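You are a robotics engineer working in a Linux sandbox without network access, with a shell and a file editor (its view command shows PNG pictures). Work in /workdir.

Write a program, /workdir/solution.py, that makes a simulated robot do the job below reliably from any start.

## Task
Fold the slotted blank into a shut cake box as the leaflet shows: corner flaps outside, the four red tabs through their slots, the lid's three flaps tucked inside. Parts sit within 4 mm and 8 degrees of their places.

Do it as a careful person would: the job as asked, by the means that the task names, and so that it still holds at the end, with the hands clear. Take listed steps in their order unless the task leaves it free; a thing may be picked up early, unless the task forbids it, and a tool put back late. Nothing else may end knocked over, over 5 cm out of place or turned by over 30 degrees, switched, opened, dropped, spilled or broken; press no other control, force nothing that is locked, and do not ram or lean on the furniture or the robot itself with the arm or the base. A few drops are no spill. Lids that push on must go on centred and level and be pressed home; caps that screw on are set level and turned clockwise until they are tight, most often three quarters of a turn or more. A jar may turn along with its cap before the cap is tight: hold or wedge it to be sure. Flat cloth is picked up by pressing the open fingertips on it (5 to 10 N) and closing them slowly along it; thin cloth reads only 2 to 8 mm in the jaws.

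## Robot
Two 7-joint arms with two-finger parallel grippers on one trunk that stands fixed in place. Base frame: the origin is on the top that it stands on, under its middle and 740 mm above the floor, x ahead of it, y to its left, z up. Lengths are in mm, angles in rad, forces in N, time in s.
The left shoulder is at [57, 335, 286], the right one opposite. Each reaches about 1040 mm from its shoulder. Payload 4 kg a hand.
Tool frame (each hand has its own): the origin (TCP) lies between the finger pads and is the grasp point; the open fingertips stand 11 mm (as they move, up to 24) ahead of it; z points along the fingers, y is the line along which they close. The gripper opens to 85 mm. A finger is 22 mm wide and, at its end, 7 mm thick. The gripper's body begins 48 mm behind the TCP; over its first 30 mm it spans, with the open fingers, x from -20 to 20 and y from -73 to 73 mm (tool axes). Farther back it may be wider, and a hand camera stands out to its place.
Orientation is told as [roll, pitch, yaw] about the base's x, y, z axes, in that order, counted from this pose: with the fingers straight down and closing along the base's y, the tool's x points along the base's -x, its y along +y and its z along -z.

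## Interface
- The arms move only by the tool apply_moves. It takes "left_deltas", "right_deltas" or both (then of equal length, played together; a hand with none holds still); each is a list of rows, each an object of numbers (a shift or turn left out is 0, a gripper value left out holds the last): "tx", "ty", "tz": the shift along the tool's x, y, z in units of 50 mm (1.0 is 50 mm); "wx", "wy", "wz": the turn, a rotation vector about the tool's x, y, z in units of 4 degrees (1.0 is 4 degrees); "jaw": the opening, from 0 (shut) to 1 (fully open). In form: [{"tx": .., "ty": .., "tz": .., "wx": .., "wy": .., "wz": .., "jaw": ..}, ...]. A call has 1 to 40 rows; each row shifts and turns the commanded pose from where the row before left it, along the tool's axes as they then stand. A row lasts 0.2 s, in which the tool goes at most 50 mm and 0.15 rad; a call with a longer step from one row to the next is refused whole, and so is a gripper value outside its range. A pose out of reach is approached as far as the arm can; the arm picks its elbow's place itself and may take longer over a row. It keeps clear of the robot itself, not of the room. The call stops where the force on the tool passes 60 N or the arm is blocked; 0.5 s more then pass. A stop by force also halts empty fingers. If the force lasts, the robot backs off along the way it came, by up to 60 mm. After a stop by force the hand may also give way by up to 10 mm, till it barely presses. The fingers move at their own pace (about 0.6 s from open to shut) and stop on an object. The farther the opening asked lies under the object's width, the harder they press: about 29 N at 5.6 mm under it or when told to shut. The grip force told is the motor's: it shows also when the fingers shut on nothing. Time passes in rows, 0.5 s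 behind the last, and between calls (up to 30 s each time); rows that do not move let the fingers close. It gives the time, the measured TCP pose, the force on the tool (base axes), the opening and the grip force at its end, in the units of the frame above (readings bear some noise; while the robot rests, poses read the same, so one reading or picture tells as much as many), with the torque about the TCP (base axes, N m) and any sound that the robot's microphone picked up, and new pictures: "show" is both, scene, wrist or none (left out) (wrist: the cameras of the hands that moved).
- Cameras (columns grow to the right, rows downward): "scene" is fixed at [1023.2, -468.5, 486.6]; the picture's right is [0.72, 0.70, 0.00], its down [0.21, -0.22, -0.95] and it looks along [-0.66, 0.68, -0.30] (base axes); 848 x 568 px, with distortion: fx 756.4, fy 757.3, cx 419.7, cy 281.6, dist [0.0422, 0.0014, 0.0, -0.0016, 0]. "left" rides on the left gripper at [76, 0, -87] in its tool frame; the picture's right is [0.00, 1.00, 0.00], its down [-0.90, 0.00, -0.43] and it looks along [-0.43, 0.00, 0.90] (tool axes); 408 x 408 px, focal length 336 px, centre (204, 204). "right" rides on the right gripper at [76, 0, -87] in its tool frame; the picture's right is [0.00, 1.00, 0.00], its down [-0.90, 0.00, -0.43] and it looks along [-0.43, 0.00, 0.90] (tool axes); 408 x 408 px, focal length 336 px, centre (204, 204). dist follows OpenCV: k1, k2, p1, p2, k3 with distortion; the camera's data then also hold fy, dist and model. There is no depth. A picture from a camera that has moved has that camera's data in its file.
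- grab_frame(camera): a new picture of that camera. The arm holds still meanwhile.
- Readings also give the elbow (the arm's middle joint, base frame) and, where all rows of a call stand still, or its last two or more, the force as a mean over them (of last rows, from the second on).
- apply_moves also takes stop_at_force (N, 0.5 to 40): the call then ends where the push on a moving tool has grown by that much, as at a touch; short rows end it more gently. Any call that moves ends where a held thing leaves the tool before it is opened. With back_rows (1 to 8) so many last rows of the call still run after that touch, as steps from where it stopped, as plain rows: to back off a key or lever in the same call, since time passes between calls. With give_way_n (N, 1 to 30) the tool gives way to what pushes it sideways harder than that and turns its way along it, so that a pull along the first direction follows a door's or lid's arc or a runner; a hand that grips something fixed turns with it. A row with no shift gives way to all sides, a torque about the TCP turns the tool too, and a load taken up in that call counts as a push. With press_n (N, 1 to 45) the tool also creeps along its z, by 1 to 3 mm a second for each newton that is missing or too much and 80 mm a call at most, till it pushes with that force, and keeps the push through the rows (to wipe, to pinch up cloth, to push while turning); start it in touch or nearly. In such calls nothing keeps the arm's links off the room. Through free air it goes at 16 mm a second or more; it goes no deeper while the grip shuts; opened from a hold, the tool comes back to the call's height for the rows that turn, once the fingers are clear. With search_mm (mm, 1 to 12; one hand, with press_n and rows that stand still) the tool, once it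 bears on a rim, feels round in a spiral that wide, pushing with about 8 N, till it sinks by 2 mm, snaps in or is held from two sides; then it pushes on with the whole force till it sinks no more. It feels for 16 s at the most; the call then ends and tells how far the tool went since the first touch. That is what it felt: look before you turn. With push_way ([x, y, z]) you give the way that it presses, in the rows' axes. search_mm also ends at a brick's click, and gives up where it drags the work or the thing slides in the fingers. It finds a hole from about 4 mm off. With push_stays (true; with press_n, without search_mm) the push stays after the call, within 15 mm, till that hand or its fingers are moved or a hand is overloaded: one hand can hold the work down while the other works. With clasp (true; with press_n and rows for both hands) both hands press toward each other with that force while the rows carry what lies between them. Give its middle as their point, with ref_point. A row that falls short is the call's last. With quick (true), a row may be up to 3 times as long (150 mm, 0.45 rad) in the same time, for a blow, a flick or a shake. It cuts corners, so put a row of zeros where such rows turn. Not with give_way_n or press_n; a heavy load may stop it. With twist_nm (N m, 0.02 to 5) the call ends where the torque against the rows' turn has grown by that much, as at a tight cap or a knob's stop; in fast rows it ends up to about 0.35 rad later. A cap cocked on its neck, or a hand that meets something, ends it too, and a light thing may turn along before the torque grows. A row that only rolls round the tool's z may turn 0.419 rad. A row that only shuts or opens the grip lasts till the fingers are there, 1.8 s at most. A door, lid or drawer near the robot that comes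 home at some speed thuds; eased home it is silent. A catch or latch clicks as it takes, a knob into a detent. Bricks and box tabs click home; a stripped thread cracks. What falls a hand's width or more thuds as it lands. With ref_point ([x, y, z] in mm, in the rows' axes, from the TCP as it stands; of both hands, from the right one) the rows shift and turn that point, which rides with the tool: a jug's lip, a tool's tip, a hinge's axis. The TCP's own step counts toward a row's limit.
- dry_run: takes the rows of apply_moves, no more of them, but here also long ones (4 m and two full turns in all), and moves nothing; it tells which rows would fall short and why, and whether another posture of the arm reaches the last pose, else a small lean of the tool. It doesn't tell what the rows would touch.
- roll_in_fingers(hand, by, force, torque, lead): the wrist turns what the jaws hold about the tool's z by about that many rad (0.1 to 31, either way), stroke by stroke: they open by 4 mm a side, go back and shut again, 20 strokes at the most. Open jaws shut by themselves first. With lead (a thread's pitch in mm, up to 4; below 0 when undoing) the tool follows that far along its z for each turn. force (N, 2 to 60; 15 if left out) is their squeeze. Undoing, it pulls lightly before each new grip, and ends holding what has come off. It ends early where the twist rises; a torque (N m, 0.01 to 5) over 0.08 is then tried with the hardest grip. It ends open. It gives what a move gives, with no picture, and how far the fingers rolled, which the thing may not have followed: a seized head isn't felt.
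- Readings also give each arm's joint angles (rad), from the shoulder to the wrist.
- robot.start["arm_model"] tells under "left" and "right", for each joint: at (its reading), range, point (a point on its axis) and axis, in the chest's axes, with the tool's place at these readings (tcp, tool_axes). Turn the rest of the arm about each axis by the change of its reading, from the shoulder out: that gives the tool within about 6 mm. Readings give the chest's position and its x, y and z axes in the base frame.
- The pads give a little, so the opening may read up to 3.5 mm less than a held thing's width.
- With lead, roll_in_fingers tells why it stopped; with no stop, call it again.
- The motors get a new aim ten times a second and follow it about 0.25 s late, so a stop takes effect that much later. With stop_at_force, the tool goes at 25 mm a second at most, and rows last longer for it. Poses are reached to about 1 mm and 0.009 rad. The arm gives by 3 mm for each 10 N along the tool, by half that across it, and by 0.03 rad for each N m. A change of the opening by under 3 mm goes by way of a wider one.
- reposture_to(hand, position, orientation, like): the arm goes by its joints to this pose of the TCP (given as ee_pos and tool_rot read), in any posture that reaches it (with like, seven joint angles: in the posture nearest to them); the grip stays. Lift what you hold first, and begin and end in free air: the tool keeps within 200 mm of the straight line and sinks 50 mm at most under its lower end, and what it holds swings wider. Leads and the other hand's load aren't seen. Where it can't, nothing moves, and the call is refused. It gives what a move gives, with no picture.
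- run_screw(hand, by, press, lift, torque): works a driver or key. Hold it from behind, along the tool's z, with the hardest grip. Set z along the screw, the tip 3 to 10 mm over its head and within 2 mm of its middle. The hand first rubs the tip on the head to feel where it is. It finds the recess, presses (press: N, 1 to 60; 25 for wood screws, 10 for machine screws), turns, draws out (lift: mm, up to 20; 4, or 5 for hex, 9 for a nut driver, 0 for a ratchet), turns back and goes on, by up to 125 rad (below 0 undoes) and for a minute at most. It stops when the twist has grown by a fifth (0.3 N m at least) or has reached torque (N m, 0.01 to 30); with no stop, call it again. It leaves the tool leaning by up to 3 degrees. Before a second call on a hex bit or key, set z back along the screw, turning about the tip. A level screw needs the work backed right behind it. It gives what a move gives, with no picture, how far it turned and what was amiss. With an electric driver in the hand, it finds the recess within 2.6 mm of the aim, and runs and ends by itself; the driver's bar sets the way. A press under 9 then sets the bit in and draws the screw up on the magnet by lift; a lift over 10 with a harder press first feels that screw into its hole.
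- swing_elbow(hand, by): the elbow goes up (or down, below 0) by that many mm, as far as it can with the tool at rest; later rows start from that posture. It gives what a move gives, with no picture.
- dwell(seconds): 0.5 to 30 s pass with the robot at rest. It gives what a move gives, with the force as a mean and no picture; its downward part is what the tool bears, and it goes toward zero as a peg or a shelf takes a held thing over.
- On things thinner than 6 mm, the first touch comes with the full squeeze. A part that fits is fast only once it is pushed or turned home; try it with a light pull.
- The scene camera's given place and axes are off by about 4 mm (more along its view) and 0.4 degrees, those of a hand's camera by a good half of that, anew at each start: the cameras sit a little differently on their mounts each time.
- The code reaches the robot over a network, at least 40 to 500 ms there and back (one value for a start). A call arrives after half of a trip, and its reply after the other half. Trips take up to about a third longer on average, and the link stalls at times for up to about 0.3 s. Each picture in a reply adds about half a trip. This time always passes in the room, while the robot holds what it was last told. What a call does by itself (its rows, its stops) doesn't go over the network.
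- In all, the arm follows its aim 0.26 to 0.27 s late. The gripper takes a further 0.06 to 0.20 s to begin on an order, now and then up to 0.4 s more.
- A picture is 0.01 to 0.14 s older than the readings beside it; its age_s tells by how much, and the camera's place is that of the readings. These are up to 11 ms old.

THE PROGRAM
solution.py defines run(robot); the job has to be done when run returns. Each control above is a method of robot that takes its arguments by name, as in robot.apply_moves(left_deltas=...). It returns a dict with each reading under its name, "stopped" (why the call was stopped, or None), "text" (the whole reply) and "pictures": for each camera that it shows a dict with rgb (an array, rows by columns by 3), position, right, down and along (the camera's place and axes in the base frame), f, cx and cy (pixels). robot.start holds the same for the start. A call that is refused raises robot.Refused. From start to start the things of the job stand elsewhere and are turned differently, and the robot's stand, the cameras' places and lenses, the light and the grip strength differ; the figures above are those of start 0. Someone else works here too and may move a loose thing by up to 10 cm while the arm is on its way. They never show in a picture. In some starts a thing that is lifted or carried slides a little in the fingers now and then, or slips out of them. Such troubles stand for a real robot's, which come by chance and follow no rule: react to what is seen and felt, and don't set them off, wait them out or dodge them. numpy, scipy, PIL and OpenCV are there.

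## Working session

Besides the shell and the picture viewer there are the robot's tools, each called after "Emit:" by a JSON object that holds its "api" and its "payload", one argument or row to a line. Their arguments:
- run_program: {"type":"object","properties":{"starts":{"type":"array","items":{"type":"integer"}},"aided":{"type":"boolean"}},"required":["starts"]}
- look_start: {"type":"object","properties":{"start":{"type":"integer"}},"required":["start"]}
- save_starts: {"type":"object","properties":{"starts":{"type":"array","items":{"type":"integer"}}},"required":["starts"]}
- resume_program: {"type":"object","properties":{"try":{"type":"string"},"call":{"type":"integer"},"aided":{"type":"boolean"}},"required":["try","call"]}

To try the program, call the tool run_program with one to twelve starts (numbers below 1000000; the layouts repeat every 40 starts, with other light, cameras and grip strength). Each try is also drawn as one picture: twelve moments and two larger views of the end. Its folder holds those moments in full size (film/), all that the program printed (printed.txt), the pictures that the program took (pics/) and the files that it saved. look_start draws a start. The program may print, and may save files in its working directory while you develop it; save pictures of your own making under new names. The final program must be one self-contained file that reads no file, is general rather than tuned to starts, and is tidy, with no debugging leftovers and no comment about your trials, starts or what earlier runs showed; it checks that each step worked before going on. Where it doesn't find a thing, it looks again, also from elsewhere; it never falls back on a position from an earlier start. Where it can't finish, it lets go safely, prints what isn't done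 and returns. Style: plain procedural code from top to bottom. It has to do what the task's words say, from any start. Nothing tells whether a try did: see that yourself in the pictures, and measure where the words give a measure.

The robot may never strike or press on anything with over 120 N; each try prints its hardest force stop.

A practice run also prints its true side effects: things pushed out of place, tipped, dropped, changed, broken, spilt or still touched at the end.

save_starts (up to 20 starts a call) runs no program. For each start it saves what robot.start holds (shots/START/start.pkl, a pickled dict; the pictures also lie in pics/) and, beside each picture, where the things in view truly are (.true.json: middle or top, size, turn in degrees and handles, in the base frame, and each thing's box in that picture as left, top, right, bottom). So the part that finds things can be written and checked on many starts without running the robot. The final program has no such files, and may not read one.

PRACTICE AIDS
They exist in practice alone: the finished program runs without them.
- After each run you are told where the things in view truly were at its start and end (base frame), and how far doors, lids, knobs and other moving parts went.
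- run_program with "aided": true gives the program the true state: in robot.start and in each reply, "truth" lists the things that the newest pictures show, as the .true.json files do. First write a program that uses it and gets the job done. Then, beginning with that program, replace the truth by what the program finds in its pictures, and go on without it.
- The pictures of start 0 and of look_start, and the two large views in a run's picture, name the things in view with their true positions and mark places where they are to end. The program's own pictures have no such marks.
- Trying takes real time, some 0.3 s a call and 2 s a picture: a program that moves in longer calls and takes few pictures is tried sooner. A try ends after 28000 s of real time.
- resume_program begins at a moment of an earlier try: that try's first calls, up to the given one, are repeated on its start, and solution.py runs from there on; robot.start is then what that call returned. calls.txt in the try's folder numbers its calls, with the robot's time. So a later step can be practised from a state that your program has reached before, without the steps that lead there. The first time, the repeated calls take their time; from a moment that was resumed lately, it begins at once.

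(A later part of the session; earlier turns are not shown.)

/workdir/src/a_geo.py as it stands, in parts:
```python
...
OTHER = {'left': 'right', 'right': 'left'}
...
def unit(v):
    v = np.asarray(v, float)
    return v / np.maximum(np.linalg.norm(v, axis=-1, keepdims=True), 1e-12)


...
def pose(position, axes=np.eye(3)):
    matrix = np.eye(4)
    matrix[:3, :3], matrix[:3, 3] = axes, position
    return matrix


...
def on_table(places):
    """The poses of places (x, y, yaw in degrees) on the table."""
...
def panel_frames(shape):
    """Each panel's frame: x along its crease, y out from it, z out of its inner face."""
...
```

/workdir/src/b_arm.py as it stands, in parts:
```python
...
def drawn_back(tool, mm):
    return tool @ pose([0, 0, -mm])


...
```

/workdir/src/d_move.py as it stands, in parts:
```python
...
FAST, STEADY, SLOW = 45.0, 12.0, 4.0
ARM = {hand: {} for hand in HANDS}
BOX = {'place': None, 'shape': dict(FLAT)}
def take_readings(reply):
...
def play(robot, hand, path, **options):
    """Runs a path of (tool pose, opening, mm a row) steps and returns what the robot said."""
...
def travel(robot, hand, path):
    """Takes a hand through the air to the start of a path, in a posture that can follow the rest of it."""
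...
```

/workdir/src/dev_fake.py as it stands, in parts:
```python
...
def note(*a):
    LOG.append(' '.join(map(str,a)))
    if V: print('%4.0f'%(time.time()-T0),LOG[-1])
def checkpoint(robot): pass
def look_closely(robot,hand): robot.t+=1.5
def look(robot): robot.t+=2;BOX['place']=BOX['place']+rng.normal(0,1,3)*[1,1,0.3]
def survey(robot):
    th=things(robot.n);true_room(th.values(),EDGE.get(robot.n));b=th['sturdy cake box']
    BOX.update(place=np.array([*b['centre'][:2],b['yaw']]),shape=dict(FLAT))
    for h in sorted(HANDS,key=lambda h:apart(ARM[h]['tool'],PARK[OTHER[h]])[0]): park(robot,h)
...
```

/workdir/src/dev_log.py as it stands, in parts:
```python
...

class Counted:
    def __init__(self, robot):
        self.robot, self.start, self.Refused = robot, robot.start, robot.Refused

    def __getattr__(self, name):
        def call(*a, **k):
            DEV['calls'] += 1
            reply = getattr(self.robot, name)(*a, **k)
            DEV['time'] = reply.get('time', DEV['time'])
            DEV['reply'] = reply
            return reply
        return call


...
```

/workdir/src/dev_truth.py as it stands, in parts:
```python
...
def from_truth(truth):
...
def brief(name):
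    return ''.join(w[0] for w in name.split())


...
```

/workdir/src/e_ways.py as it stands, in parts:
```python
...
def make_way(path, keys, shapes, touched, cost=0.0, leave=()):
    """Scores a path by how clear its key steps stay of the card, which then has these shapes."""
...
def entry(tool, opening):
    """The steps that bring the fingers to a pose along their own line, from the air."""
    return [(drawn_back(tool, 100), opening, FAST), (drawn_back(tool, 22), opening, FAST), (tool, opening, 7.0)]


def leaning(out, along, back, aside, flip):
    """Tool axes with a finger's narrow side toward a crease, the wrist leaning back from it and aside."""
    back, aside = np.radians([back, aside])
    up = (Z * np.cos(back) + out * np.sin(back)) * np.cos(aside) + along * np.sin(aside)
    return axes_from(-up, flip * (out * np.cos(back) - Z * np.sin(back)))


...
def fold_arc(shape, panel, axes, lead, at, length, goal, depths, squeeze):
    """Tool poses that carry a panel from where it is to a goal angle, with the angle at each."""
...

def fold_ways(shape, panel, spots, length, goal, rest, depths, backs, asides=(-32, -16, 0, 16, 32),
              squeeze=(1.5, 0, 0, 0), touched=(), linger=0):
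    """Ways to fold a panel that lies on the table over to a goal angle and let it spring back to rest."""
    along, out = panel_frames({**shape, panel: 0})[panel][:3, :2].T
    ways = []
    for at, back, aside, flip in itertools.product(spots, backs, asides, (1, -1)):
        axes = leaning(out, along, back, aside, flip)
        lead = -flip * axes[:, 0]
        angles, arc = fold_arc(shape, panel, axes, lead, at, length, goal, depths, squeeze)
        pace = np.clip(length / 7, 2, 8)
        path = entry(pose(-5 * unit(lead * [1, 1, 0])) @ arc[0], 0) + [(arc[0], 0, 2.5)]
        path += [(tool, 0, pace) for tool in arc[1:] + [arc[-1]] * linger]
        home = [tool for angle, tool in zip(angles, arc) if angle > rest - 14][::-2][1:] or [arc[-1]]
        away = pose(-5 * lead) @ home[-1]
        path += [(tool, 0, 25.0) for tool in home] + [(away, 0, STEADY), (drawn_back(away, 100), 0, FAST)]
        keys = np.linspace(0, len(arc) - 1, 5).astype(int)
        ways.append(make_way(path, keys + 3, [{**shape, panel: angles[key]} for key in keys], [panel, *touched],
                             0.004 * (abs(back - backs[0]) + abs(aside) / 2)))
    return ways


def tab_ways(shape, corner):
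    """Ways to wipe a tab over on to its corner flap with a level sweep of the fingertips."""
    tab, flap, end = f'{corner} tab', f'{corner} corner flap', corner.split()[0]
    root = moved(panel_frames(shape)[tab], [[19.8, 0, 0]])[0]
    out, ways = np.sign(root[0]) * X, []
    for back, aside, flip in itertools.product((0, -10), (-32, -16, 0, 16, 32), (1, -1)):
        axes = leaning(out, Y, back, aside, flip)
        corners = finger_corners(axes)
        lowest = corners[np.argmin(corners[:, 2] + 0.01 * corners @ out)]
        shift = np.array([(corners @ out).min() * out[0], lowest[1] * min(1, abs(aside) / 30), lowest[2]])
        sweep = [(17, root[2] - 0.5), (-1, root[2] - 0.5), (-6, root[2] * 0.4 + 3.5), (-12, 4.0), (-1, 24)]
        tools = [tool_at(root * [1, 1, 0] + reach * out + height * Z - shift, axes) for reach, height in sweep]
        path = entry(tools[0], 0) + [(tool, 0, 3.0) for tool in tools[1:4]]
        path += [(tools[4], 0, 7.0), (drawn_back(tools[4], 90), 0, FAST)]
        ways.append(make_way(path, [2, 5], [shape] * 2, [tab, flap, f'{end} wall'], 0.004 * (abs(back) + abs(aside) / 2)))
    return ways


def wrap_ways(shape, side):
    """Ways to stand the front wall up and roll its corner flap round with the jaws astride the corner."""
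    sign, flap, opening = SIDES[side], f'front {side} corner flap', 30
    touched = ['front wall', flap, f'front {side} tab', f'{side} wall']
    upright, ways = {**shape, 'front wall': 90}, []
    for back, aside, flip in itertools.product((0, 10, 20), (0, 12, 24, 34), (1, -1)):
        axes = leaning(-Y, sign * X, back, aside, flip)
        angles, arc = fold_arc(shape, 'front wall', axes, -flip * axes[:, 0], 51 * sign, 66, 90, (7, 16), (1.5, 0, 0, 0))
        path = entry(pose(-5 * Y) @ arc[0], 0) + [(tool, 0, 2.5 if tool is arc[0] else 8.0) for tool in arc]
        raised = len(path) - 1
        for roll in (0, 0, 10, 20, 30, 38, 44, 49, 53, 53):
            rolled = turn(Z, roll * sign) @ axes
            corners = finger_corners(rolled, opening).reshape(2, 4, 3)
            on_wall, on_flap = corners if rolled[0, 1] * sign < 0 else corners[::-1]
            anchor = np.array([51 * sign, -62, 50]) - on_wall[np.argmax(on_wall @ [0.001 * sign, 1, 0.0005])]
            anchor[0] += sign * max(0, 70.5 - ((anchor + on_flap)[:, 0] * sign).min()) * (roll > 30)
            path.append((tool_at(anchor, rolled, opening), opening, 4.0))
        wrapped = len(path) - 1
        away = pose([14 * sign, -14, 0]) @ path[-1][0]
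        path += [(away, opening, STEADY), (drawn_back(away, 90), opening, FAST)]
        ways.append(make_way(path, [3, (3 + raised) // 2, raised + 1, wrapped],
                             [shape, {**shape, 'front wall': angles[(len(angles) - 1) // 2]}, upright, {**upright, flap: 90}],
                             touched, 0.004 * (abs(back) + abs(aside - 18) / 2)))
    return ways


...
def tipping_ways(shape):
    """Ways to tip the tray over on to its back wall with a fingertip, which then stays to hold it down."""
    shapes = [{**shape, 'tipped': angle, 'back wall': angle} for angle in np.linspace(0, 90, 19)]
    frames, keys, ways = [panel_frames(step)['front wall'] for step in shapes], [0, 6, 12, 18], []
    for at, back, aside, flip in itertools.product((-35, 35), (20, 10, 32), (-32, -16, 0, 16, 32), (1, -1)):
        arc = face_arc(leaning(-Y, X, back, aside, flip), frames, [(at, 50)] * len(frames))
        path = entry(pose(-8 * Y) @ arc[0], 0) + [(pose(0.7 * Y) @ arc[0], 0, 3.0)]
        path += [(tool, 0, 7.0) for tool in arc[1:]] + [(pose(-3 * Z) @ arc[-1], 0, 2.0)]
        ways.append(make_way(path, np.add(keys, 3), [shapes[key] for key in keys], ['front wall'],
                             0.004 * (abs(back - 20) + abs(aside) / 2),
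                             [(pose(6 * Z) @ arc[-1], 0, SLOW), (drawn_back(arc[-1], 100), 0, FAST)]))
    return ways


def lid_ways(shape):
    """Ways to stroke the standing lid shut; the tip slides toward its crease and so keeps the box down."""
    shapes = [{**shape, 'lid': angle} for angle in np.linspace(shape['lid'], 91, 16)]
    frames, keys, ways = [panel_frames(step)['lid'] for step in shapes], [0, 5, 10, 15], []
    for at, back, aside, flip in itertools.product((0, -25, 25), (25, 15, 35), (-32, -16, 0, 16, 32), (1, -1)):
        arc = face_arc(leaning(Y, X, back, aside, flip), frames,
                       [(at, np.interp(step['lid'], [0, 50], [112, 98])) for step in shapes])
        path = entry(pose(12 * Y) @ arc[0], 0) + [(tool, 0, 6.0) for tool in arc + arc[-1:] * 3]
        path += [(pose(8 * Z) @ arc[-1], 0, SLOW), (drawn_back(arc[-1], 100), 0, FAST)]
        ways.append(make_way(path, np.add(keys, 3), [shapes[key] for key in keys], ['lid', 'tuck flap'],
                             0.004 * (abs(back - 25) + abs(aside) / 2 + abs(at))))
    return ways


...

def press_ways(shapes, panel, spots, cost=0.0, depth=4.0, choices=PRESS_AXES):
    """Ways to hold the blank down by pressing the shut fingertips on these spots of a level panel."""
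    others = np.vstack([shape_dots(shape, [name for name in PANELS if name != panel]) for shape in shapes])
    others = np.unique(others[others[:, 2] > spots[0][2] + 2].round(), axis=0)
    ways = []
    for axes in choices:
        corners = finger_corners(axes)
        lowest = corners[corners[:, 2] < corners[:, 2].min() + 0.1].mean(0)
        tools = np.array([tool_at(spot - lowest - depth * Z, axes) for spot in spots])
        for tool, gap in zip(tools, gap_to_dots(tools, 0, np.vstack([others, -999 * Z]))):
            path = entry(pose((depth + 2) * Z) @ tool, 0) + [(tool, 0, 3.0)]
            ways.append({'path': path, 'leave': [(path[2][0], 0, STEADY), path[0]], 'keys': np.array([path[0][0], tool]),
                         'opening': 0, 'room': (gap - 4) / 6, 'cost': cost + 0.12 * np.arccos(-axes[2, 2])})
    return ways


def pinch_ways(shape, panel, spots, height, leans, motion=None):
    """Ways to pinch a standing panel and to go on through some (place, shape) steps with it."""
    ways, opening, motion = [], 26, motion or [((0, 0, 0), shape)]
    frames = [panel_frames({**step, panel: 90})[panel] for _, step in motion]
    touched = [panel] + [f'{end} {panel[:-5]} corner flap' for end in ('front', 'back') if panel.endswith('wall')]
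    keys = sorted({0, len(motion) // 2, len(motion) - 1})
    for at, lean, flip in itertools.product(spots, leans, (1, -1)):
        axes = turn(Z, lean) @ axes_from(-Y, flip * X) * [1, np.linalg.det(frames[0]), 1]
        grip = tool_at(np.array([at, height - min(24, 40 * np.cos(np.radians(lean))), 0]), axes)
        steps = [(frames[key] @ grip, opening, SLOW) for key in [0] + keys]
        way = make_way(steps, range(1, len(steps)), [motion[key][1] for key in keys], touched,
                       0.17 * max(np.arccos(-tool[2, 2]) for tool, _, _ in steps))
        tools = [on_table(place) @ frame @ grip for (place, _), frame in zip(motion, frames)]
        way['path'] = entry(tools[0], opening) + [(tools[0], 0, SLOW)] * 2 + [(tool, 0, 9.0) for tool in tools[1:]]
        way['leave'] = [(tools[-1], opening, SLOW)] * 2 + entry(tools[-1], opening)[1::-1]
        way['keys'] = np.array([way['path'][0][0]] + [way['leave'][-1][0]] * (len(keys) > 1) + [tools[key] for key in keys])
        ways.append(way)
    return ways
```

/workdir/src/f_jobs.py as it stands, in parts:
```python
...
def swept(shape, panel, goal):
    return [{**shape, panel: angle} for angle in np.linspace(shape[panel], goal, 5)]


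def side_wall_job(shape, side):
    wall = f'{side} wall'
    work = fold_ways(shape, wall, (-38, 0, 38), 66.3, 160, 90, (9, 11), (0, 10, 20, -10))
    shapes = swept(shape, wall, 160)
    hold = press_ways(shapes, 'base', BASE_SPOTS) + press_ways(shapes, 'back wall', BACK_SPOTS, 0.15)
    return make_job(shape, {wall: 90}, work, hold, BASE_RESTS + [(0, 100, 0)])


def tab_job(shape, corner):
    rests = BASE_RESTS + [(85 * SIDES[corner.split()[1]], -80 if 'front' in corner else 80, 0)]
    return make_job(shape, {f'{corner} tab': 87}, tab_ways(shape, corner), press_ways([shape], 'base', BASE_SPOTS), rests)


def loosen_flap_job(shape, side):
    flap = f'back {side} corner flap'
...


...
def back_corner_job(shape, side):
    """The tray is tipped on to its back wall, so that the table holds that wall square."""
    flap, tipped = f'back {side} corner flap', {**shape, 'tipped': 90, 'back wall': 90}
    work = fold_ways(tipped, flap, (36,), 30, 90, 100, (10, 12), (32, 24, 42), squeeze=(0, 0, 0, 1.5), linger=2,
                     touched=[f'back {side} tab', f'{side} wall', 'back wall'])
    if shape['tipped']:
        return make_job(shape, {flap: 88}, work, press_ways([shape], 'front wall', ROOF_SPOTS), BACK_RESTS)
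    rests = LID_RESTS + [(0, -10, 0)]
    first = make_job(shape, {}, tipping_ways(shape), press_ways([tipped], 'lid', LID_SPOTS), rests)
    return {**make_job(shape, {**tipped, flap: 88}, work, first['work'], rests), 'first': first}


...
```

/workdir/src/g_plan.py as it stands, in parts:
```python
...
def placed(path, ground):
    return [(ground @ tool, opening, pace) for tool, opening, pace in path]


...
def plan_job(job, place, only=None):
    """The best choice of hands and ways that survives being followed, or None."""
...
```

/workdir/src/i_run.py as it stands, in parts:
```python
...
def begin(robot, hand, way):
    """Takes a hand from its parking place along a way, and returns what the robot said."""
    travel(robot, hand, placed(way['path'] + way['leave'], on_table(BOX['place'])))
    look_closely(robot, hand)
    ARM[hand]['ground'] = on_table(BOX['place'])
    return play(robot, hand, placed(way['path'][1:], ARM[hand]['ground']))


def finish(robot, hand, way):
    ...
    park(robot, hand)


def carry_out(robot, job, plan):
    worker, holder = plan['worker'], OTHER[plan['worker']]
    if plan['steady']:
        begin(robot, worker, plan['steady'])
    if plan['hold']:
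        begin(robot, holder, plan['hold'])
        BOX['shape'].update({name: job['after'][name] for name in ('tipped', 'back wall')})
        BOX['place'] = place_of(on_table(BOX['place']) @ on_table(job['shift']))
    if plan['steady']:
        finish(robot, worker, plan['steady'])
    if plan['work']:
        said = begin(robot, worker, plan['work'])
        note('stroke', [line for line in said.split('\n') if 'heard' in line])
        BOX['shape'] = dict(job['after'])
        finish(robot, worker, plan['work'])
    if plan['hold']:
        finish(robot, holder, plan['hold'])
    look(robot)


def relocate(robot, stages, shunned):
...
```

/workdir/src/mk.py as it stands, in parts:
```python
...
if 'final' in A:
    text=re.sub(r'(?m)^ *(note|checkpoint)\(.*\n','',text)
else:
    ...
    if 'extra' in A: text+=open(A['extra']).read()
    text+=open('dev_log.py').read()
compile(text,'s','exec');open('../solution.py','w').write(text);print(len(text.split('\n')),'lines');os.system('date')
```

Emit:
{"api": "run_program", "payload": {
  "starts": [19],
  "aided": true
}}

```text
start 19: the program ran to its end; ended at 652 s after 171 calls; force stops 0; side effects: none; picture: runs/018_start19/film.png
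truly, at the start (base frame, mm): sturdy cake box middle [220.0, -12.0, 1.0], turned -166.0 degrees; cake box leaflet middle [487.0, -317.0, 133.0], turned -87.0 degrees; green staff t-shirt middle [607.0, 143.0, 44.0], its own corners (two of the hem, then the upper outer ends) [[513.0, 135.0, 4.0], [617.0, 162.0, 2.0], [526.0, 14.0, 12.0], [538.0, 202.0, 1.0]], the middle of its top edge [717.0, 111.0, 5.0], 12% lying open; sturdy cake box left dust flap middle [350.0, -174.0, 6.0], turned to 14.0 degrees (shut 90.0, open 0.0); sturdy cake box front left tab middle [304.0, 90.0, 12.0], turned to 16.0 degrees (shut 84.0, open 0.0); sturdy cake box back left tab middle [342.0, -64.0, 8.0], turned to 16.0 degrees (shut 84.0, open 0.0); sturdy cake box tuck flap middle [282.0, -262.0, 4.0], turned to 16.0 degrees (shut 90.0, open 0.0); sturdy cake box back left corner flap middle [325.0, -82.0, 3.0], turned to 10.0 degrees (shut 90.0, open 0.0); sturdy cake box front left corner flap middle [280.0, 98.0, 10.0], turned to 10.0 degrees (shut 90.0, open 0.0); sturdy cake box lid middle [265.0, -194.0, 1.0], turned to -0.0 degrees (shut 90.0, open 0.0); sturdy cake box left wall middle [319.0, 13.0, 9.0], turned to 14.0 degrees (shut 90.0, open 0.0); sturdy cake box back wall middle [243.0, -103.0, 1.0], turned to -0.0 degrees (shut 90.0, open 0.0); sturdy cake box right dust flap middle [181.0, -215.0, 6.0], turned to 14.0 degrees (shut 90.0, open 0.0); sturdy cake box front wall middle [198.0, 79.0, 8.0], turned to 12.0 degrees (shut 90.0, open 0.0); sturdy cake box back right corner flap middle [160.0, -123.0, 3.0], turned to 10.0 degrees (shut 90.0, open 0.0)
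truly, at the end (base frame, mm): sturdy cake box middle [313.0, 135.0, 1.0], turned -166.0 degrees; cake box leaflet middle [498.0, -328.0, 133.0], turned -89.0 degrees; sturdy cake box front wall middle [293.0, 216.0, 25.0], turned to 46.0 degrees (shut 90.0, open 0.0); sturdy cake box front left corner flap middle [376.0, 236.0, 24.0], turned to -1.1 degrees (shut 90.0, open 0.0); sturdy cake box front left tab middle [398.0, 230.0, 17.0], turned to 42.3 degrees (shut 84.0, open 0.0); sturdy cake box left wall middle [391.0, 154.0, 33.0], turned to 72.4 degrees (shut 90.0, open 0.0); sturdy cake box front right corner flap middle [211.0, 195.0, 24.0], turned to 1.2 degrees (shut 90.0, open 0.0); sturdy cake box front right tab middle [198.0, 178.0, 19.0], turned to 85.1 degrees (shut 84.0, open 0.0); sturdy cake box right wall middle [236.0, 115.0, 33.0], turned to 70.7 degrees (shut 90.0, open 0.0); sturdy cake box tuck flap middle [375.0, -115.0, 5.0], turned to 17.1 degrees (shut 90.0, open 0.0); sturdy cake box back left tab middle [426.0, 79.0, 23.0], turned to 59.3 degrees (shut 84.0, open 0.0); sturdy cake box right dust flap middle [274.0, -69.0, 6.0], turned to 14.0 degrees (shut 90.0, open 0.0); sturdy cake box back right tab middle [246.0, 35.0, 26.0], turned to 80.8 degrees (shut 84.0, open 0.0); sturdy cake box back left corner flap middle [416.0, 64.0, 9.0], turned to 33.4 degrees (shut 90.0, open 0.0); sturdy cake box back wall middle [336.0, 43.0, 1.0], turned to 0.0 degrees (shut 90.0, open 0.0); sturdy cake box lid middle [359.0, -48.0, 1.0], turned to 0.4 degrees (shut 90.0, open 0.0)
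truly, parts that move: sturdy cake box left dust flap turns from 90 (shut) to 0 (open) degrees: 14 at the start, 14 to 14.4 on the way, 14.4 at the end; sturdy cake box front left tab turns from 84 (shut) to 0 (open) degrees: 16 at the start, 16 to 42.6 on the way, 42.3 at the end; sturdy cake box back left tab turns from 84 (shut) to 0 (open) degrees: 16 at the start, 16 to 81.8 on the way, 59.3 at the end; sturdy cake box tuck flap turns from 90 (shut) to 0 (open) degrees: 16 at the start, 16 to 17.2 on the way, 17.1 at the end; sturdy cake box back left corner flap turns from 90 (shut) to 0 (open) degrees: 10 at the start, 5.9 to 34.7 on the way, 33.4 at the end; sturdy cake box front left corner flap turns from 90 (shut) to 0 (open) degrees: 10 at the start, -1.2 to 11.6 on the way, -1.1 at the end; sturdy cake box lid turns from 90 (shut) to 0 (open) degrees: -0 at the start, -0.1 to 5.8 on the way, 0.4 at the end; sturdy cake box left wall turns from 90 (shut) to 0 (open) degrees: 14 at the start, 14 to 77.3 on the way, 72.4 at the end
cene moved [ 1.1  0.6  0.1 -0. ] fit 0.5 {}
 82  285 tab_job front right left 0.92
 84  288 look right moved [ 0.   0.   0.  -0.1] fit 0.5 {}
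 87  296 look left moved [-0.   0.3 -0.1 -0.1] fit 0.6 {}
 88  302 stroke []
 92  312 swing right [-0. 24. -3.] 1.5
 93  312 look scene moved [-0.1  0.  -0.   0. ] fit 0.6 {'frt': 85.2, 'fw': 9.9}
 93  312 loosen_flap_job left right 1.29
 95  318 look left moved [ 0.   0.1 -0.   0. ] fit 0.6 {'frcf': 4.6}
 98  327 look right moved [ 0.2 -1.  -0.1  0. ] fit 0.5 {'frcf': 4.6}
 99  335 stroke []
103  347 look scene moved [-3.3  0.8 -3.   0. ] fit 0.4 {'blcf': 34.7, 'blt': 59.2}
103  347 carry left drag [ 193. -241. -165.] -> [ 343.  184. -165.]
105  358 look left moved [ 0.1  0.1 -0.   0. ] fit 0.5 {'frcf': 4.6}
112  398 look scene moved [ -3.1 -33.3  -5.7  -0.3] fit 0.7 {'blcf': 34.1, 'frcf': 4.9, 'fw': 11.4, 'lw': 73.1, 'rw': 72.6, 'tf': 17.2}
112  398 carry left drag [ 340.  151. -170.] -> [ 340.  176. -170.]
114  406 look left moved [ 0.  -0.   0.  -0.2] fit 0.4 {}
118  415 look scene moved [ 2.3 -3.8  0.2 -0.1] fit 0.6 {}
118  415 loosen_flap_job right right 1.21
120  418 look left moved [ 0.1 -0.   0.1 -0.2] fit 0.6 {}
123  424 look right moved [ 0.4 -0.2 -0.1 -0.1] fit 0.5 {}
124  432 stroke []
128  440 look scene moved [ 0.5  0.1  0.1 -0.1] fit 0.7 {'brcf': 44.6}
128  440 front_corner_job left left 1.17
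130  455 look right moved [ 0.  -0.1  0.  -0.1] fit 0.5 {}
133  462 look left moved [ 0.   0.1  0.1 -0.2] fit 0.7 {}
135  476 stroke []
137  482 swing left [  1. -24.   1.] 4.0
140  488 swing right [-3. 27.  1.] 0.4
141  488 look scene moved [  0.7 -23.6  -4.1   0. ] fit 0.5 {'flcf': 11.1, 'fw': 11.6, 'lw': 76.8}
141  488 carry left drag [ 344.  149. -174.] -> [ 219. -201. -174.]
143  516 look left moved [-0. -0. -0.  0.] fit 0.5 {}
150  554 look scene moved [-2.6  4.7  2.8  0. ] fit 0.5 {'lw': 74.9, 'rw': 71.8}
150  554 front_corner_job right left 1.21
152  561 look right moved [-0.  0.  0.  0.] fit 0.5 {}
155  569 look left moved [ 0.   0.2 -0.   0. ] fit 0.4 {}
157  582 stroke []
161  595 swing right [-1. 28. -1.] 1.5
162  595 look scene moved [  1.6 -15.   11.1  -0. ] fit 0.6 {'flcf': -1.2, 'fw': 50.8, 'lw': 73.7}
162  595 carry left drag [ 218. -212. -160.] -> [ 318.  163. -160.]
164  610 look left moved [-0.   0.   0.  -0.1] fit 0.6 {'frcf': 1.5}
171  651 look scene moved [ -4.8 -28.8  -6.   -0.1] fit 0.5 {'frcf': 1.2, 'fw': 46.0, 'lw': 72.4}
Not done: no place for the next fold can be reached
171  651 end
```

```bash
cd /workdir; ls runs/018_start19 | head -40 | tr '\n' ' '; head -42 runs/018_start19/printed.txt | cut -c1-200; wc -l runs/018_start19/calls.txt; sed -n 20,30p runs/018_start19/calls.txt | cut -c1-200
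```

```text
calls.txt film film.png log.txt pics printed.txt solution.py state_004.z state_011.z state_023.z state_035.z state_045.z state_055.z state_065.z state_076.z state_082.z state_093.z state_103.z state_112.z state_118.z state_128.z state_141.z state_150.z state_162.z state_171.z   3   16 swing right [-2. 32.  1.] 0.6
  4   16 look scene moved [-0.   0.3  0.  -0. ] fit 0.5 {}
  4   16 carry left drag [ 220.  -12. -166.] -> [ 245.  163. -166.]
  6   30 look left moved [ 0.1  0.1 -0.1 -0. ] fit 0.5 {}
 11   51 look scene moved [  2.4 -13.6  -1.5   0. ] fit 0.5 {}
 11   51 side_wall_job right left 1.37
 13   61 look right moved [0. 0. 0. 0.] fit 0.5 {}
 16   70 look left moved [-0.   0.1  0.1  0. ] fit 0.4 {}
 18   82 stroke []
 22   97 swing right [-3. 25.  3.] 1.4
 23   97 look scene moved [ 1.   0.5 -0.6  0. ] fit 0.4 {'rw': 76.7}
 23   97 side_wall_job left left 1.33
 25  104 look right moved [ 0.1  0.1 -0.   0. ] fit 0.4 {}
 28  115 swing left [12. 21. -1.] 0.7
 29  115 look left moved [-0.1 -0.2 -0.   0. ] fit 0.6 {}
 31  127 stroke []
 35  139 look scene moved [-0.6 -0.2  0.3  0. ] fit 0.5 {'lw': 76.8}
 35  139 tab_job back left right 1.36
 37  146 look left moved [ 0. -0. -0.  0.] fit 0.5 {}
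 40  152 look right moved [ 0.3  0.  -0.   0. ] fit 0.5 {}
 41  158 stroke []
 45  169 look scene moved [-0.  -0.2  0.   0. ] fit 0.5 {'blcf': 6.0, 'blt': 81.8}
 45  169 tab_job back right right 1.31
 47  172 look left moved [-0.   0.1  0.   0. ] fit 0.5 {}
 50  178 look right moved [-0.1 -0.  -0.   0. ] fit 0.5 {}
 51  185 stroke []
 55  192 look scene moved [-0.2  0.1  0.1  0. ] fit 0.5 {}
 55  192 carry right drag [ 248.  150. -168.] -> [ 198. -250. -168.]
 57  201 look right moved [ 0. -0.  0.  0.] fit 0.4 {'brcf': 6.8, 'brt': 81.1}
 64  237 swing right [-1. 34.  1.] 2.3
 65  237 look scene moved [ 2.3 40.1  0.   0. ] fit 0.5 {'brcf': 6.8, 'brt': 81.0, 'lw': 74.0, 'rw': 73.9}
 65  237 tab_job front left left 1.40
 67  240 look right moved [ 0.1 -0.  -0.   0. ] fit 0.5 {}
 70  248 look left moved [ 0. -0. -0.  0.] fit 0.5 {}
 71  255 stroke []
 75  266 swing right [-4. 39.  2.] 2.2
 76  266 look scene moved [-4.9 -6.4  6.2 -0. ] fit 0.6 {'flcf': 11.6, 'flt': 42.6, 'fw': 10.8}
 76  266 carry left drag [ 195. -216. -161.] -> [ 195. -241. -161.]
 78  274 look left moved [ 0.   0.1 -0.1 -0.1] fit 0.6 {}
 82  285 look scene moved [ 1.1  0.6  0.1 -0. ] fit 0.5 {}
 82  285 tab_job front right left 0.92
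 84  288 look right moved [ 0.   0.   0.  -0.1] fit 0.5 {}
171 runs/018_start19/calls.txt
20 89.8 s apply_moves
21 95.6 s apply_moves
22 97.3 s swing_elbow
23 97.7 s grab_frame
24 103.5 s apply_moves
25 104.0 s grab_frame
26 106.9 s apply_moves
27 112.6 s apply_moves
28 115.4 s swing_elbow
29 115.9 s grab_frame
30 125.0 s apply_moves
```

View /workdir/runs/018_start19/film.png

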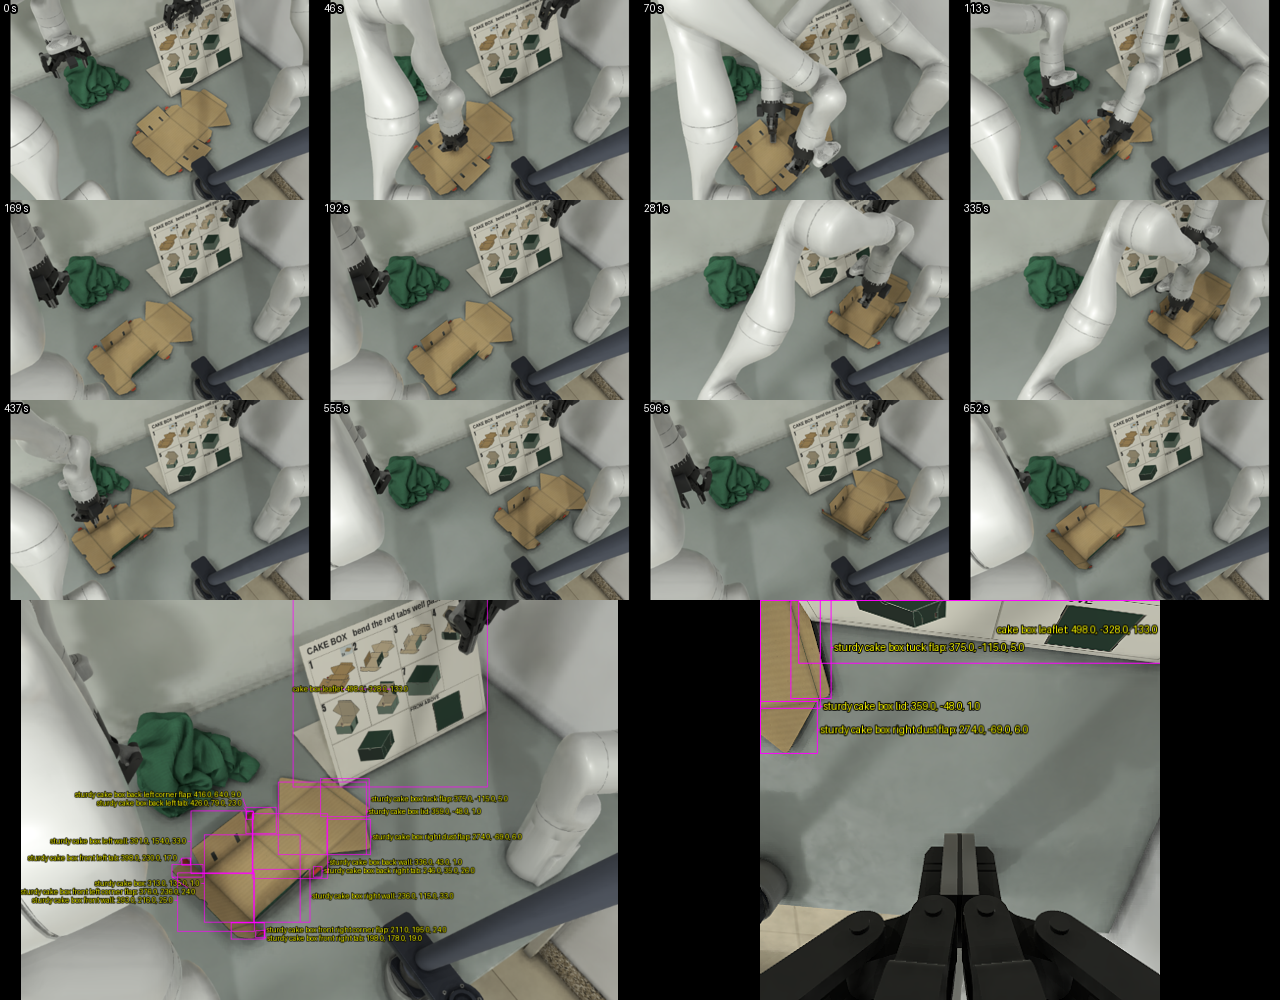

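```bash
cd /workdir/src
python3 - <<'E'
s=open('e_ways.py').read()
i=s.index('def fold_ways');j=s.index('def tab_ways')
s=s[:i]+'''def lifting(angles, arc, lead, pace):
    """The steps that bring the fingers against a panel's edge, let them bite, and follow an arc."""
    path = entry(pose(-6 * unit(lead * [1, 1, 0])) @ arc[0], 0) + [(arc[0], 0, 2.0)] * 3
    return path + [(tool, 0, pace * np.interp(angle, [25, 50], [0.4, 1])) for angle, tool in zip(angles[1:], arc[1:])]


def fold_ways(shape, panel, spots, length, goal, rest, depths, backs, asides=(-32, -16, 0, 16, 32),
              squeeze=(2, 0, 0, 0), touched=(), linger=8):
    """Ways to fold a panel that lies on the table over to a goal angle and let it spring back to rest."""
    along, out = panel_frames({**shape, panel: 0})[panel][:3, :2].T
    ways = []
    for at, back, aside, flip in itertools.product(spots, backs, asides, (1, -1)):
        axes = leaning(out, along, back, aside, flip)
        lead = -flip * axes[:, 0]
        angles, arc = fold_arc(shape, panel, axes, lead, at, length, goal, depths, squeeze)
        path = lifting(angles, arc, lead, np.clip(length / 8, 2, 8)) + [(arc[-1], 0, SLOW)] * linger
        home = [tool for angle, tool in zip(angles, arc) if angle > rest - 14][::-2][1:] or [arc[-1]]
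        away = pose(-5 * lead) @ home[-1]
        path += [(tool, 0, STEADY) for tool in home] + [(away, 0, STEADY)] * 2 + [(drawn_back(away, 100), 0, FAST)]
        keys = np.linspace(0, len(arc) - 1, 5).astype(int)
        ways.append(make_way(path, keys + 5, [{**shape, panel: angles[key]} for key in keys], [panel, *touched],
                             0.004 * (abs(back - backs[0]) + abs(aside) / 2)))
        note_way(ways, at, back, aside, flip)
    return ways


'''+s[j:]
s=s.replace("""        path = entry(pose(-5 * Y) @ arc[0], 0) + [(tool, 0, 2.5 if tool is arc[0] else 8.0) for tool in arc]
""","""        path = lifting(angles, arc, Y, 8.0)
""").replace("66, 90, (7, 16), (1.5, 0, 0, 0))","66, 90, (7, 16), (2, 0, 0, 0))").replace("[3, (3 + raised) // 2, raised + 1, wrapped]","[5, (5 + raised) // 2, raised + 1, wrapped]")
s=s.replace("touched, 0.004 * (abs(back) + abs(aside - 18) / 2)))\n","touched, 0.004 * (abs(back) + abs(aside - 18) / 2)))\n        note_way(ways, back, aside, flip)\n")
s=s.replace("f'{end} wall'], 0.004 * (abs(back) + abs(aside) / 2)))\n","f'{end} wall'], 0.004 * (abs(back) + abs(aside) / 2)))\n        note_way(ways, back, aside, flip)\n")
s=s.replace("0.12 * np.arccos(-axes[2, 2])})\n","0.12 * np.arccos(-axes[2, 2])})\n            note_way(ways, panel, (tool[:3, 3] + 24 * axes[:, 2]).round(), axes[:, 2].round(1))\n")
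s=s.replace("        ways.append(way)\n","        ways.append(way)\n        note_way(ways, panel, at, lean, flip)\n")
s=s.replace("(drawn_back(arc[-1], 100), 0, FAST)]))\n","(drawn_back(arc[-1], 100), 0, FAST)]))\n        note_way(ways, at, back, aside, flip)\n")
s=s.replace("abs(aside) / 2 + abs(at))))\n","abs(aside) / 2 + abs(at))))\n        note_way(ways, at, back, aside, flip)\n")
s=s.replace("cost=0.0, depth=4.0,","cost=0.0, depth=7.0,")
s=s.replace("path += [(tools[4], 0, 7.0)","path += [(tools[3], 0, 3.0)] * 3 + [(tools[4], 0, 7.0)")
open('e_ways.py','w').write(s)
s=open('f_jobs.py').read()
s=s.replace("66.3, 160, 90,","66.3, 170, 93,").replace("swept(shape, wall, 160)","swept(shape, wall, 170)").replace("{wall: 90}","{wall: 93}").replace(", linger=2,",", linger=3,")
open('f_jobs.py','w').write(s)
s=open('i_run.py').read()
s=s.replace("""    return play(robot, hand, placed(way['path'][1:], ARM[hand]['ground']))
""","""    ARM[hand]['tool'] = ARM[hand]['measured']
    said = play(robot, hand, placed(way['path'][1:], ARM[hand]['ground']))
    note('way', hand, *way.get('name', ''), 'F', (ARM[hand]['force'] @ ARM[hand]['ground'][:3, :3]).round(), [line for line in said.split('\\n') if 'heard' in line] or '')
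    return said
""").replace("        note('stroke', [line for line in said.split('\\n') if 'heard' in line])\n","")
open('i_run.py','w').write(s)
s=open('mk.py').read()
s=s.replace("(note|checkpoint)","(note|note_way|checkpoint)")
open('mk.py','w').write(s)
s=open('dev_log.py').read()
s=s.replace("class Counted","def note_way(ways, *name):\n    ways[-1]['name'] = name\n\n\nclass Counted")
open('dev_log.py','w').write(s)
s=open('dev_fake.py').read()
s=s.replace("def checkpoint","def note_way(ways,*name): ways[-1]['name']=name\ndef checkpoint")
open('dev_fake.py','w').write(s)
E
cat > x_bench.py <<'E'

def probe(robot, hand, way, cuts, panels):
    """plays a way in pieces, printing force and true angles"""
    travel(robot, hand, placed(way['path'] + way['leave'], on_table(BOX['place'])))
    look_closely(robot, hand)
    G = ARM[hand]['ground'] = on_table(BOX['place']); ARM[hand]['tool'] = ARM[hand]['measured']
    path = placed(way['path'], G); note('probe', hand, *way.get('name', ''), len(path))
    cuts = [1] + [c if c > 0 else len(path) + c for c in cuts] + [len(path)]
    for a, b in zip(cuts, cuts[1:]):
        said = play(robot, hand, path[a:b])
        err = (ARM[hand]['measured'][:3, 3] - ARM[hand]['tool'][:3, 3]) @ G[:3, :3]
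        F, Fo = ARM[hand]['force'] @ G[:3, :3], ARM[OTHER[hand]]['force'] @ G[:3, :3]
        p, now, _ = from_truth(robot.grab_frame(camera=hand)['truth'])
        note(' step', b - 1, 'err', err.round(1), 'F', F.round(1), 'hold', Fo.round(), 'slid', (p[:3] - BOX['place']).round(1), {brief(n): now.get(n) for n in panels}, 'CLICK' * ('click' in said))

def bench(robot, job, cuts, panels):
    plan = plan_job(job, BOX['place'])
    if plan is None:
        relocate(robot, [[job]], [BOX['place']]); plan = plan_job(job, BOX['place'])
    worker, holder = plan['worker'], OTHER[plan['worker']]
    if plan['hold']: begin(robot, holder, plan['hold'])
    probe(robot, worker, plan['work'], cuts, panels)
    BOX['shape'] = dict(job['after'])
    finish(robot, worker, plan['work'])
    if plan['hold']: finish(robot, holder, plan['hold'])
    look(robot); checkpoint(robot)
E
cat x_bench.py > x1.py; cat >> x1.py <<'E'
def run(robot):
    take_readings(robot.start); survey(robot)
    bench(robot, side_wall_job(BOX['shape'], 'right'), [6, 9, 19, 33], ['right wall'])
    bench(robot, side_wall_job(BOX['shape'], 'left'), [], ['left wall'])
    bench(robot, tab_job(BOX['shape'], 'back left'), [4, 5, 7], ['back left tab', 'back left corner flap'])
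    bench(robot, loosen_flap_job(BOX['shape'], 'left'), [6, 9, 13, 17, 23], ['back left tab', 'back left corner flap'])
E
python3 mk.py truth resume=018_start19:11 extra=x1.py
```

```text
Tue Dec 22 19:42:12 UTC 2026
1265 lines
```

Emit:
{"api": "resume_program", "payload": {
  "try": "018_start19",
  "call": 11,
  "aided": true
}}

```text
start 19: the program ran to its end; ended at 237 s after 71 calls; force stops 0; side effects: none; picture: runs/019_start19/film.png
truly, at the start (base frame, mm): sturdy cake box middle [220.0, -12.0, 1.0], turned -166.0 degrees; cake box leaflet middle [487.0, -317.0, 133.0], turned -87.0 degrees; green staff t-shirt middle [607.0, 143.0, 44.0], its own corners (two of the hem, then the upper outer ends) [[513.0, 135.0, 4.0], [617.0, 162.0, 2.0], [526.0, 14.0, 12.0], [538.0, 202.0, 1.0]], the middle of its top edge [717.0, 111.0, 5.0], 12% lying open; sturdy cake box left dust flap middle [350.0, -174.0, 6.0], turned to 14.0 degrees (shut 90.0, open 0.0); sturdy cake box front left tab middle [304.0, 90.0, 12.0], turned to 16.0 degrees (shut 84.0, open 0.0); sturdy cake box back left tab middle [342.0, -64.0, 8.0], turned to 16.0 degrees (shut 84.0, open 0.0); sturdy cake box tuck flap middle [282.0, -262.0, 4.0], turned to 16.0 degrees (shut 90.0, open 0.0); sturdy cake box back left corner flap middle [325.0, -82.0, 3.0], turned to 10.0 degrees (shut 90.0, open 0.0); sturdy cake box front left corner flap middle [280.0, 98.0, 10.0], turned to 10.0 degrees (shut 90.0, open 0.0); sturdy cake box lid middle [265.0, -194.0, 1.0], turned to -0.0 degrees (shut 90.0, open 0.0); sturdy cake box left wall middle [319.0, 13.0, 9.0], turned to 14.0 degrees (shut 90.0, open 0.0); sturdy cake box back wall middle [243.0, -103.0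, 1.0], turned to -0.0 degrees (shut 90.0, open 0.0); sturdy cake box right dust flap middle [181.0, -215.0, 6.0], turned to 14.0 degrees (shut 90.0, open 0.0); sturdy cake box front wall middle [198.0, 79.0, 8.0], turned to 12.0 degrees (shut 90.0, open 0.0); sturdy cake box back right corner flap middle [160.0, -123.0, 3.0], turned to 10.0 degrees (shut 90.0, open 0.0)
truly, at the end (base frame, mm): sturdy cake box middle [249.0, 149.0, 1.0], turned -168.0 degrees; cake box leaflet middle [487.0, -317.0, 133.0], turned -87.0 degrees; sturdy cake box front left tab middle [336.0, 248.0, 12.0], turned to 16.0 degrees (shut 84.0, open 0.0); sturdy cake box front left corner flap middle [313.0, 257.0, 10.0], turned to 10.0 degrees (shut 90.0, open 0.0); sturdy cake box left wall middle [316.0, 164.0, 35.0], turned to 90.1 degrees (shut 90.0, open 0.0); sturdy cake box front wall middle [229.0, 241.0, 8.0], turned to 11.8 degrees (shut 90.0, open 0.0); sturdy cake box right wall middle [184.0, 135.0, 35.0], turned to 93.8 degrees (shut 90.0, open 0.0); sturdy cake box back left tab middle [347.0, 88.0, 28.0], turned to 92.3 degrees (shut 84.0, open 0.0); sturdy cake box front right corner flap middle [147.0, 222.0, 10.0], turned to 10.0 degrees (shut 90.0, open 0.0); sturdy cake box tuck flap middle [302.0, -103.0, 4.0], turned to 16.0 degrees (shut 90.0, open 0.0); sturdy cake box front right tab middle [129.0, 204.0, 12.0], turned to 16.0 degrees (shut 84.0, open 0.0); sturdy cake box back left corner flap middle [346.0, 74.0, 12.0], turned to 54.3 degrees (shut 90.0, open 0.0); sturdy cake box back wall middle [269.0, 57.0, 1.0], turned to 0.0 degrees (shut 90.0, open 0.0); sturdy cake box right dust flap middle [203.0, -53.0, 6.0], turned to 14.0 degrees (shut 90.0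, open 0.0); sturdy cake box lid middle [288.0, -35.0, 1.0], turned to -0.0 degrees (shut 90.0, open 0.0); green staff t-shirt middle [607.0, 143.0, 44.0], its own corners (two of the hem, then the upper outer ends) [[513.0, 135.0, 4.0], [617.0, 162.0, 2.0], [526.0, 14.0, 12.0], [538.0, 202.0, 1.0]], the middle of its top edge [717.0, 111.0, 5.0], 12% lying open
truly, parts that move: sturdy cake box left dust flap turns from 90 (shut) to 0 (open) degrees: 14 at the start, 14 to 14 on the way, 14 at the end; sturdy cake box front left tab turns from 84 (shut) to 0 (open) degrees: 16 at the start, 16 to 16 on the way, 16 at the end; sturdy cake box back left tab turns from 84 (shut) to 0 (open) degrees: 16 at the start, 16 to 169.3 on the way, 92.3 at the end; sturdy cake box tuck flap turns from 90 (shut) to 0 (open) degrees: 16 at the start, 16 to 16 on the way, 16 at the end; sturdy cake box back left corner flap turns from 90 (shut) to 0 (open) degrees: 10 at the start, 3.2 to 98.9 on the way, 54.3 at the end; sturdy cake box front left corner flap turns from 90 (shut) to 0 (open) degrees: 10 at the start, 10 to 10 on the way, 10 at the end; sturdy cake box lid turns from 90 (shut) to 0 (open) degrees: -0 at the start, -0.1 to -0 on the way, -0 at the end; sturdy cake box left wall turns from 90 (shut) to 0 (open) degrees: 14 at the start, 14 to 140.1 on the way, 90.1 at the end
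F [-0.6 -0.6 -0.6] hold [-2.  1.  6.] slid [ 1.7  0.3 -0.5] {'rw': 93.9} 
 30  110 swing right [-3. 17. -0.] 2.9
 31  110 look scene moved [ 1.3  0.3 -0.4  0. ] fit 0.5 {'rw': 93.9}
 33  116 look right moved [ 0. -0. -0.  0.] fit 0.6 {}
 34  120 way right back wall [40. 90. -2.] [-0.  -0.3 -1. ] F [ 2.  1. 12.] 
 36  125 look left moved [-0.   0.1  0.   0. ] fit 0.5 {}
 36  125 probe left 0 0 0 -1 51
 39  141  step 50 err [ 0.1 -0.1  1. ] F [-0.2 -0.7 -0.4] hold [ 1.  1. 12.] slid [-0.3  0.3  0.1] {'lw': 90.2} 
 41  149 swing left [ -5. -33.   1.] 1.5
 44  155 look scene moved [-0.4 -0.1  0.1  0. ] fit 0.4 {'lw': 90.2}
 46  158 look left moved [-0.  -0.1 -0.   0. ] fit 0.5 {}
 47  162 way left base [-32.   0.  -5.] [ 0.  0. -1.] F [ 2. -2. 18.] 
 49  167 look right moved [ 0.4 -0.2 -0.   0. ] fit 0.6 {}
 49  167 probe right -10 32 -1 11
 51  171  step 3 err [ 0.1 -1.8 -0.1] F [-0.9  0.6  0.4] hold [ 1. -2. 18.] slid [-0.  -0.1  0. ] {'blt': 98.5, 'blcf': 6.1} 
 53  174  step 4 err [ 0.5 -1.6 -1.1] F [-0.  -0.1  1. ] hold [ 2. -3. 18.] slid [ 0.1 -0.2 -0. ] {'blt': 141.8, 'blcf': 3.2} 
 55  176  step 6 err [-0.2 -0.7 -0.9] F [-0.4 -0.7  0.3] hold [ 1. -2. 18.] slid [ 0.1 -0.2 -0. ] {'blt': 169.3, 'blcf': 3.8} 
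 57  180  step 10 err [-0.4  0.1 -0.3] F [-0.2 -0.7  0.2] hold [ 1. -2. 18.] slid [ 0.2 -0.2 -0. ] {'blt': 92.3, 'blcf': 6.5} 
 61  190 look scene moved [ 0.2 -0.3 -0.   0. ] fit 0.5 {'blcf': 6.5, 'blt': 92.3}
 63  197 look left moved [0. 0. 0. 0.] fit 0.5 {}
 64  201 way left base [32. 38. -5.] [ 0.  0. -1.] F [ 1. -1. 19.] 
 66  204 look right moved [ 0.1 -0.1 -0.1  0. ] fit 0.6 {}
 66  204 probe right 36 -8 16 1 38
 68  209  step 5 err [-1.6  0.8 -0.5] F [-2.5 -0.2  0.7] hold [ 0. -2. 19.] slid [ 0.  -0.2 -0. ] {'blt': 92.3, 'blcf': 6.5} 
 70  211  step 8 err [-2.1  1.8 -0.1] F [-3.7  2.3  0.5] hold [ 1. -1. 19.] slid [-0.3 -0.2 -0.1] {'blt': 92.3, 'blcf': 14.3} 
 72  214  step 12 err [-1.7  0.9  0.5] F [-2.   0.5  0.5] hold [ 2. -2. 19.] slid [-0.4 -0.2  0. ] {'blt': 92.3, 'blcf': 38.1} 
 74  216  step 16 err [ 0.4  0.6 -0.4] F [ 0.1 -0.2 -1. ] hold [ 1. -2. 20.] slid [-0.5 -0.2 -0.1] {'blt': 92.3, 'blcf': 69.1} 
 76  220  step 22 err [-0.1  0.4 -1.3] F [-0.7  0.5  0.1] hold [ 1. -1. 18.] slid [-0.3 -0.2 -0. ] {'blt': 92.3, 'blcf': 98.9} 
 78  225  step 37 err [ 1.2 -0.3  0.1] F [-0.1  0.4  0.4] hold [-0. -1. 18.] slid [-0.3 -0.3 -0. ] {'blt': 92.3, 'blcf': 54.3} 
 82  236 look scene moved [-0.2 -0.2 -0.   0. ] fit 0.5 {'blcf': 54.3}
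 82  236 end
```

```bash
cd /workdir; head -12 runs/019_start19/printed.txt | cut -c1-200
```

```text
 13   63 look right moved [0. 0. 0. 0.] fit 0.5 {}
 14   67 way right base [-28.  34.  -1.] [ 0.4 -0.4 -0.8] F [ 1. -0.  6.] 
 16   72 look left moved [ 0.1  0.3 -0.   0. ] fit 0.5 {}
 16   72 probe left -38 0 16 1 51
 18   77  step 5 err [ 0.5 -1.2  0.9] F [ 1.5 -0.2  0.3] hold [ 0. -1.  7.] slid [ 1.2  0.1 -0.2] {'rw': 15.0} 
 20   80  step 8 err [ 0.3 -1.1  0.3] F [ 0.7 -0.9  0.2] hold [-0.  0.  7.] slid [ 1.5  0.3 -0.4] {'rw': 30.8} 
 22   84  step 18 err [-0.2 -0.6  1. ] F [0.2 0.9 0.7] hold [-1.  0.  6.] slid [ 1.7  0.3 -0.5] {'rw': 87.2} 
 24   88  step 32 err [ 0.7 -0.3  0.8] F [0.4 0.4 0.5] hold [-2. -1.  7.] slid [ 1.7  0.3 -0.5] {'rw': 166.9} 
 26   94  step 50 err [ 0.7 -0.5  1. ] F [-0.6 -0.6 -0.6] hold [-2.  1.  6.] slid [ 1.7  0.3 -0.5] {'rw': 93.9} 
 30  110 swing right [-3. 17. -0.] 2.9
 31  110 look scene moved [ 1.3  0.3 -0.4  0. ] fit 0.5 {'rw': 93.9}
 33  116 look right moved [ 0. -0. -0.  0.] fit 0.6 {}
```

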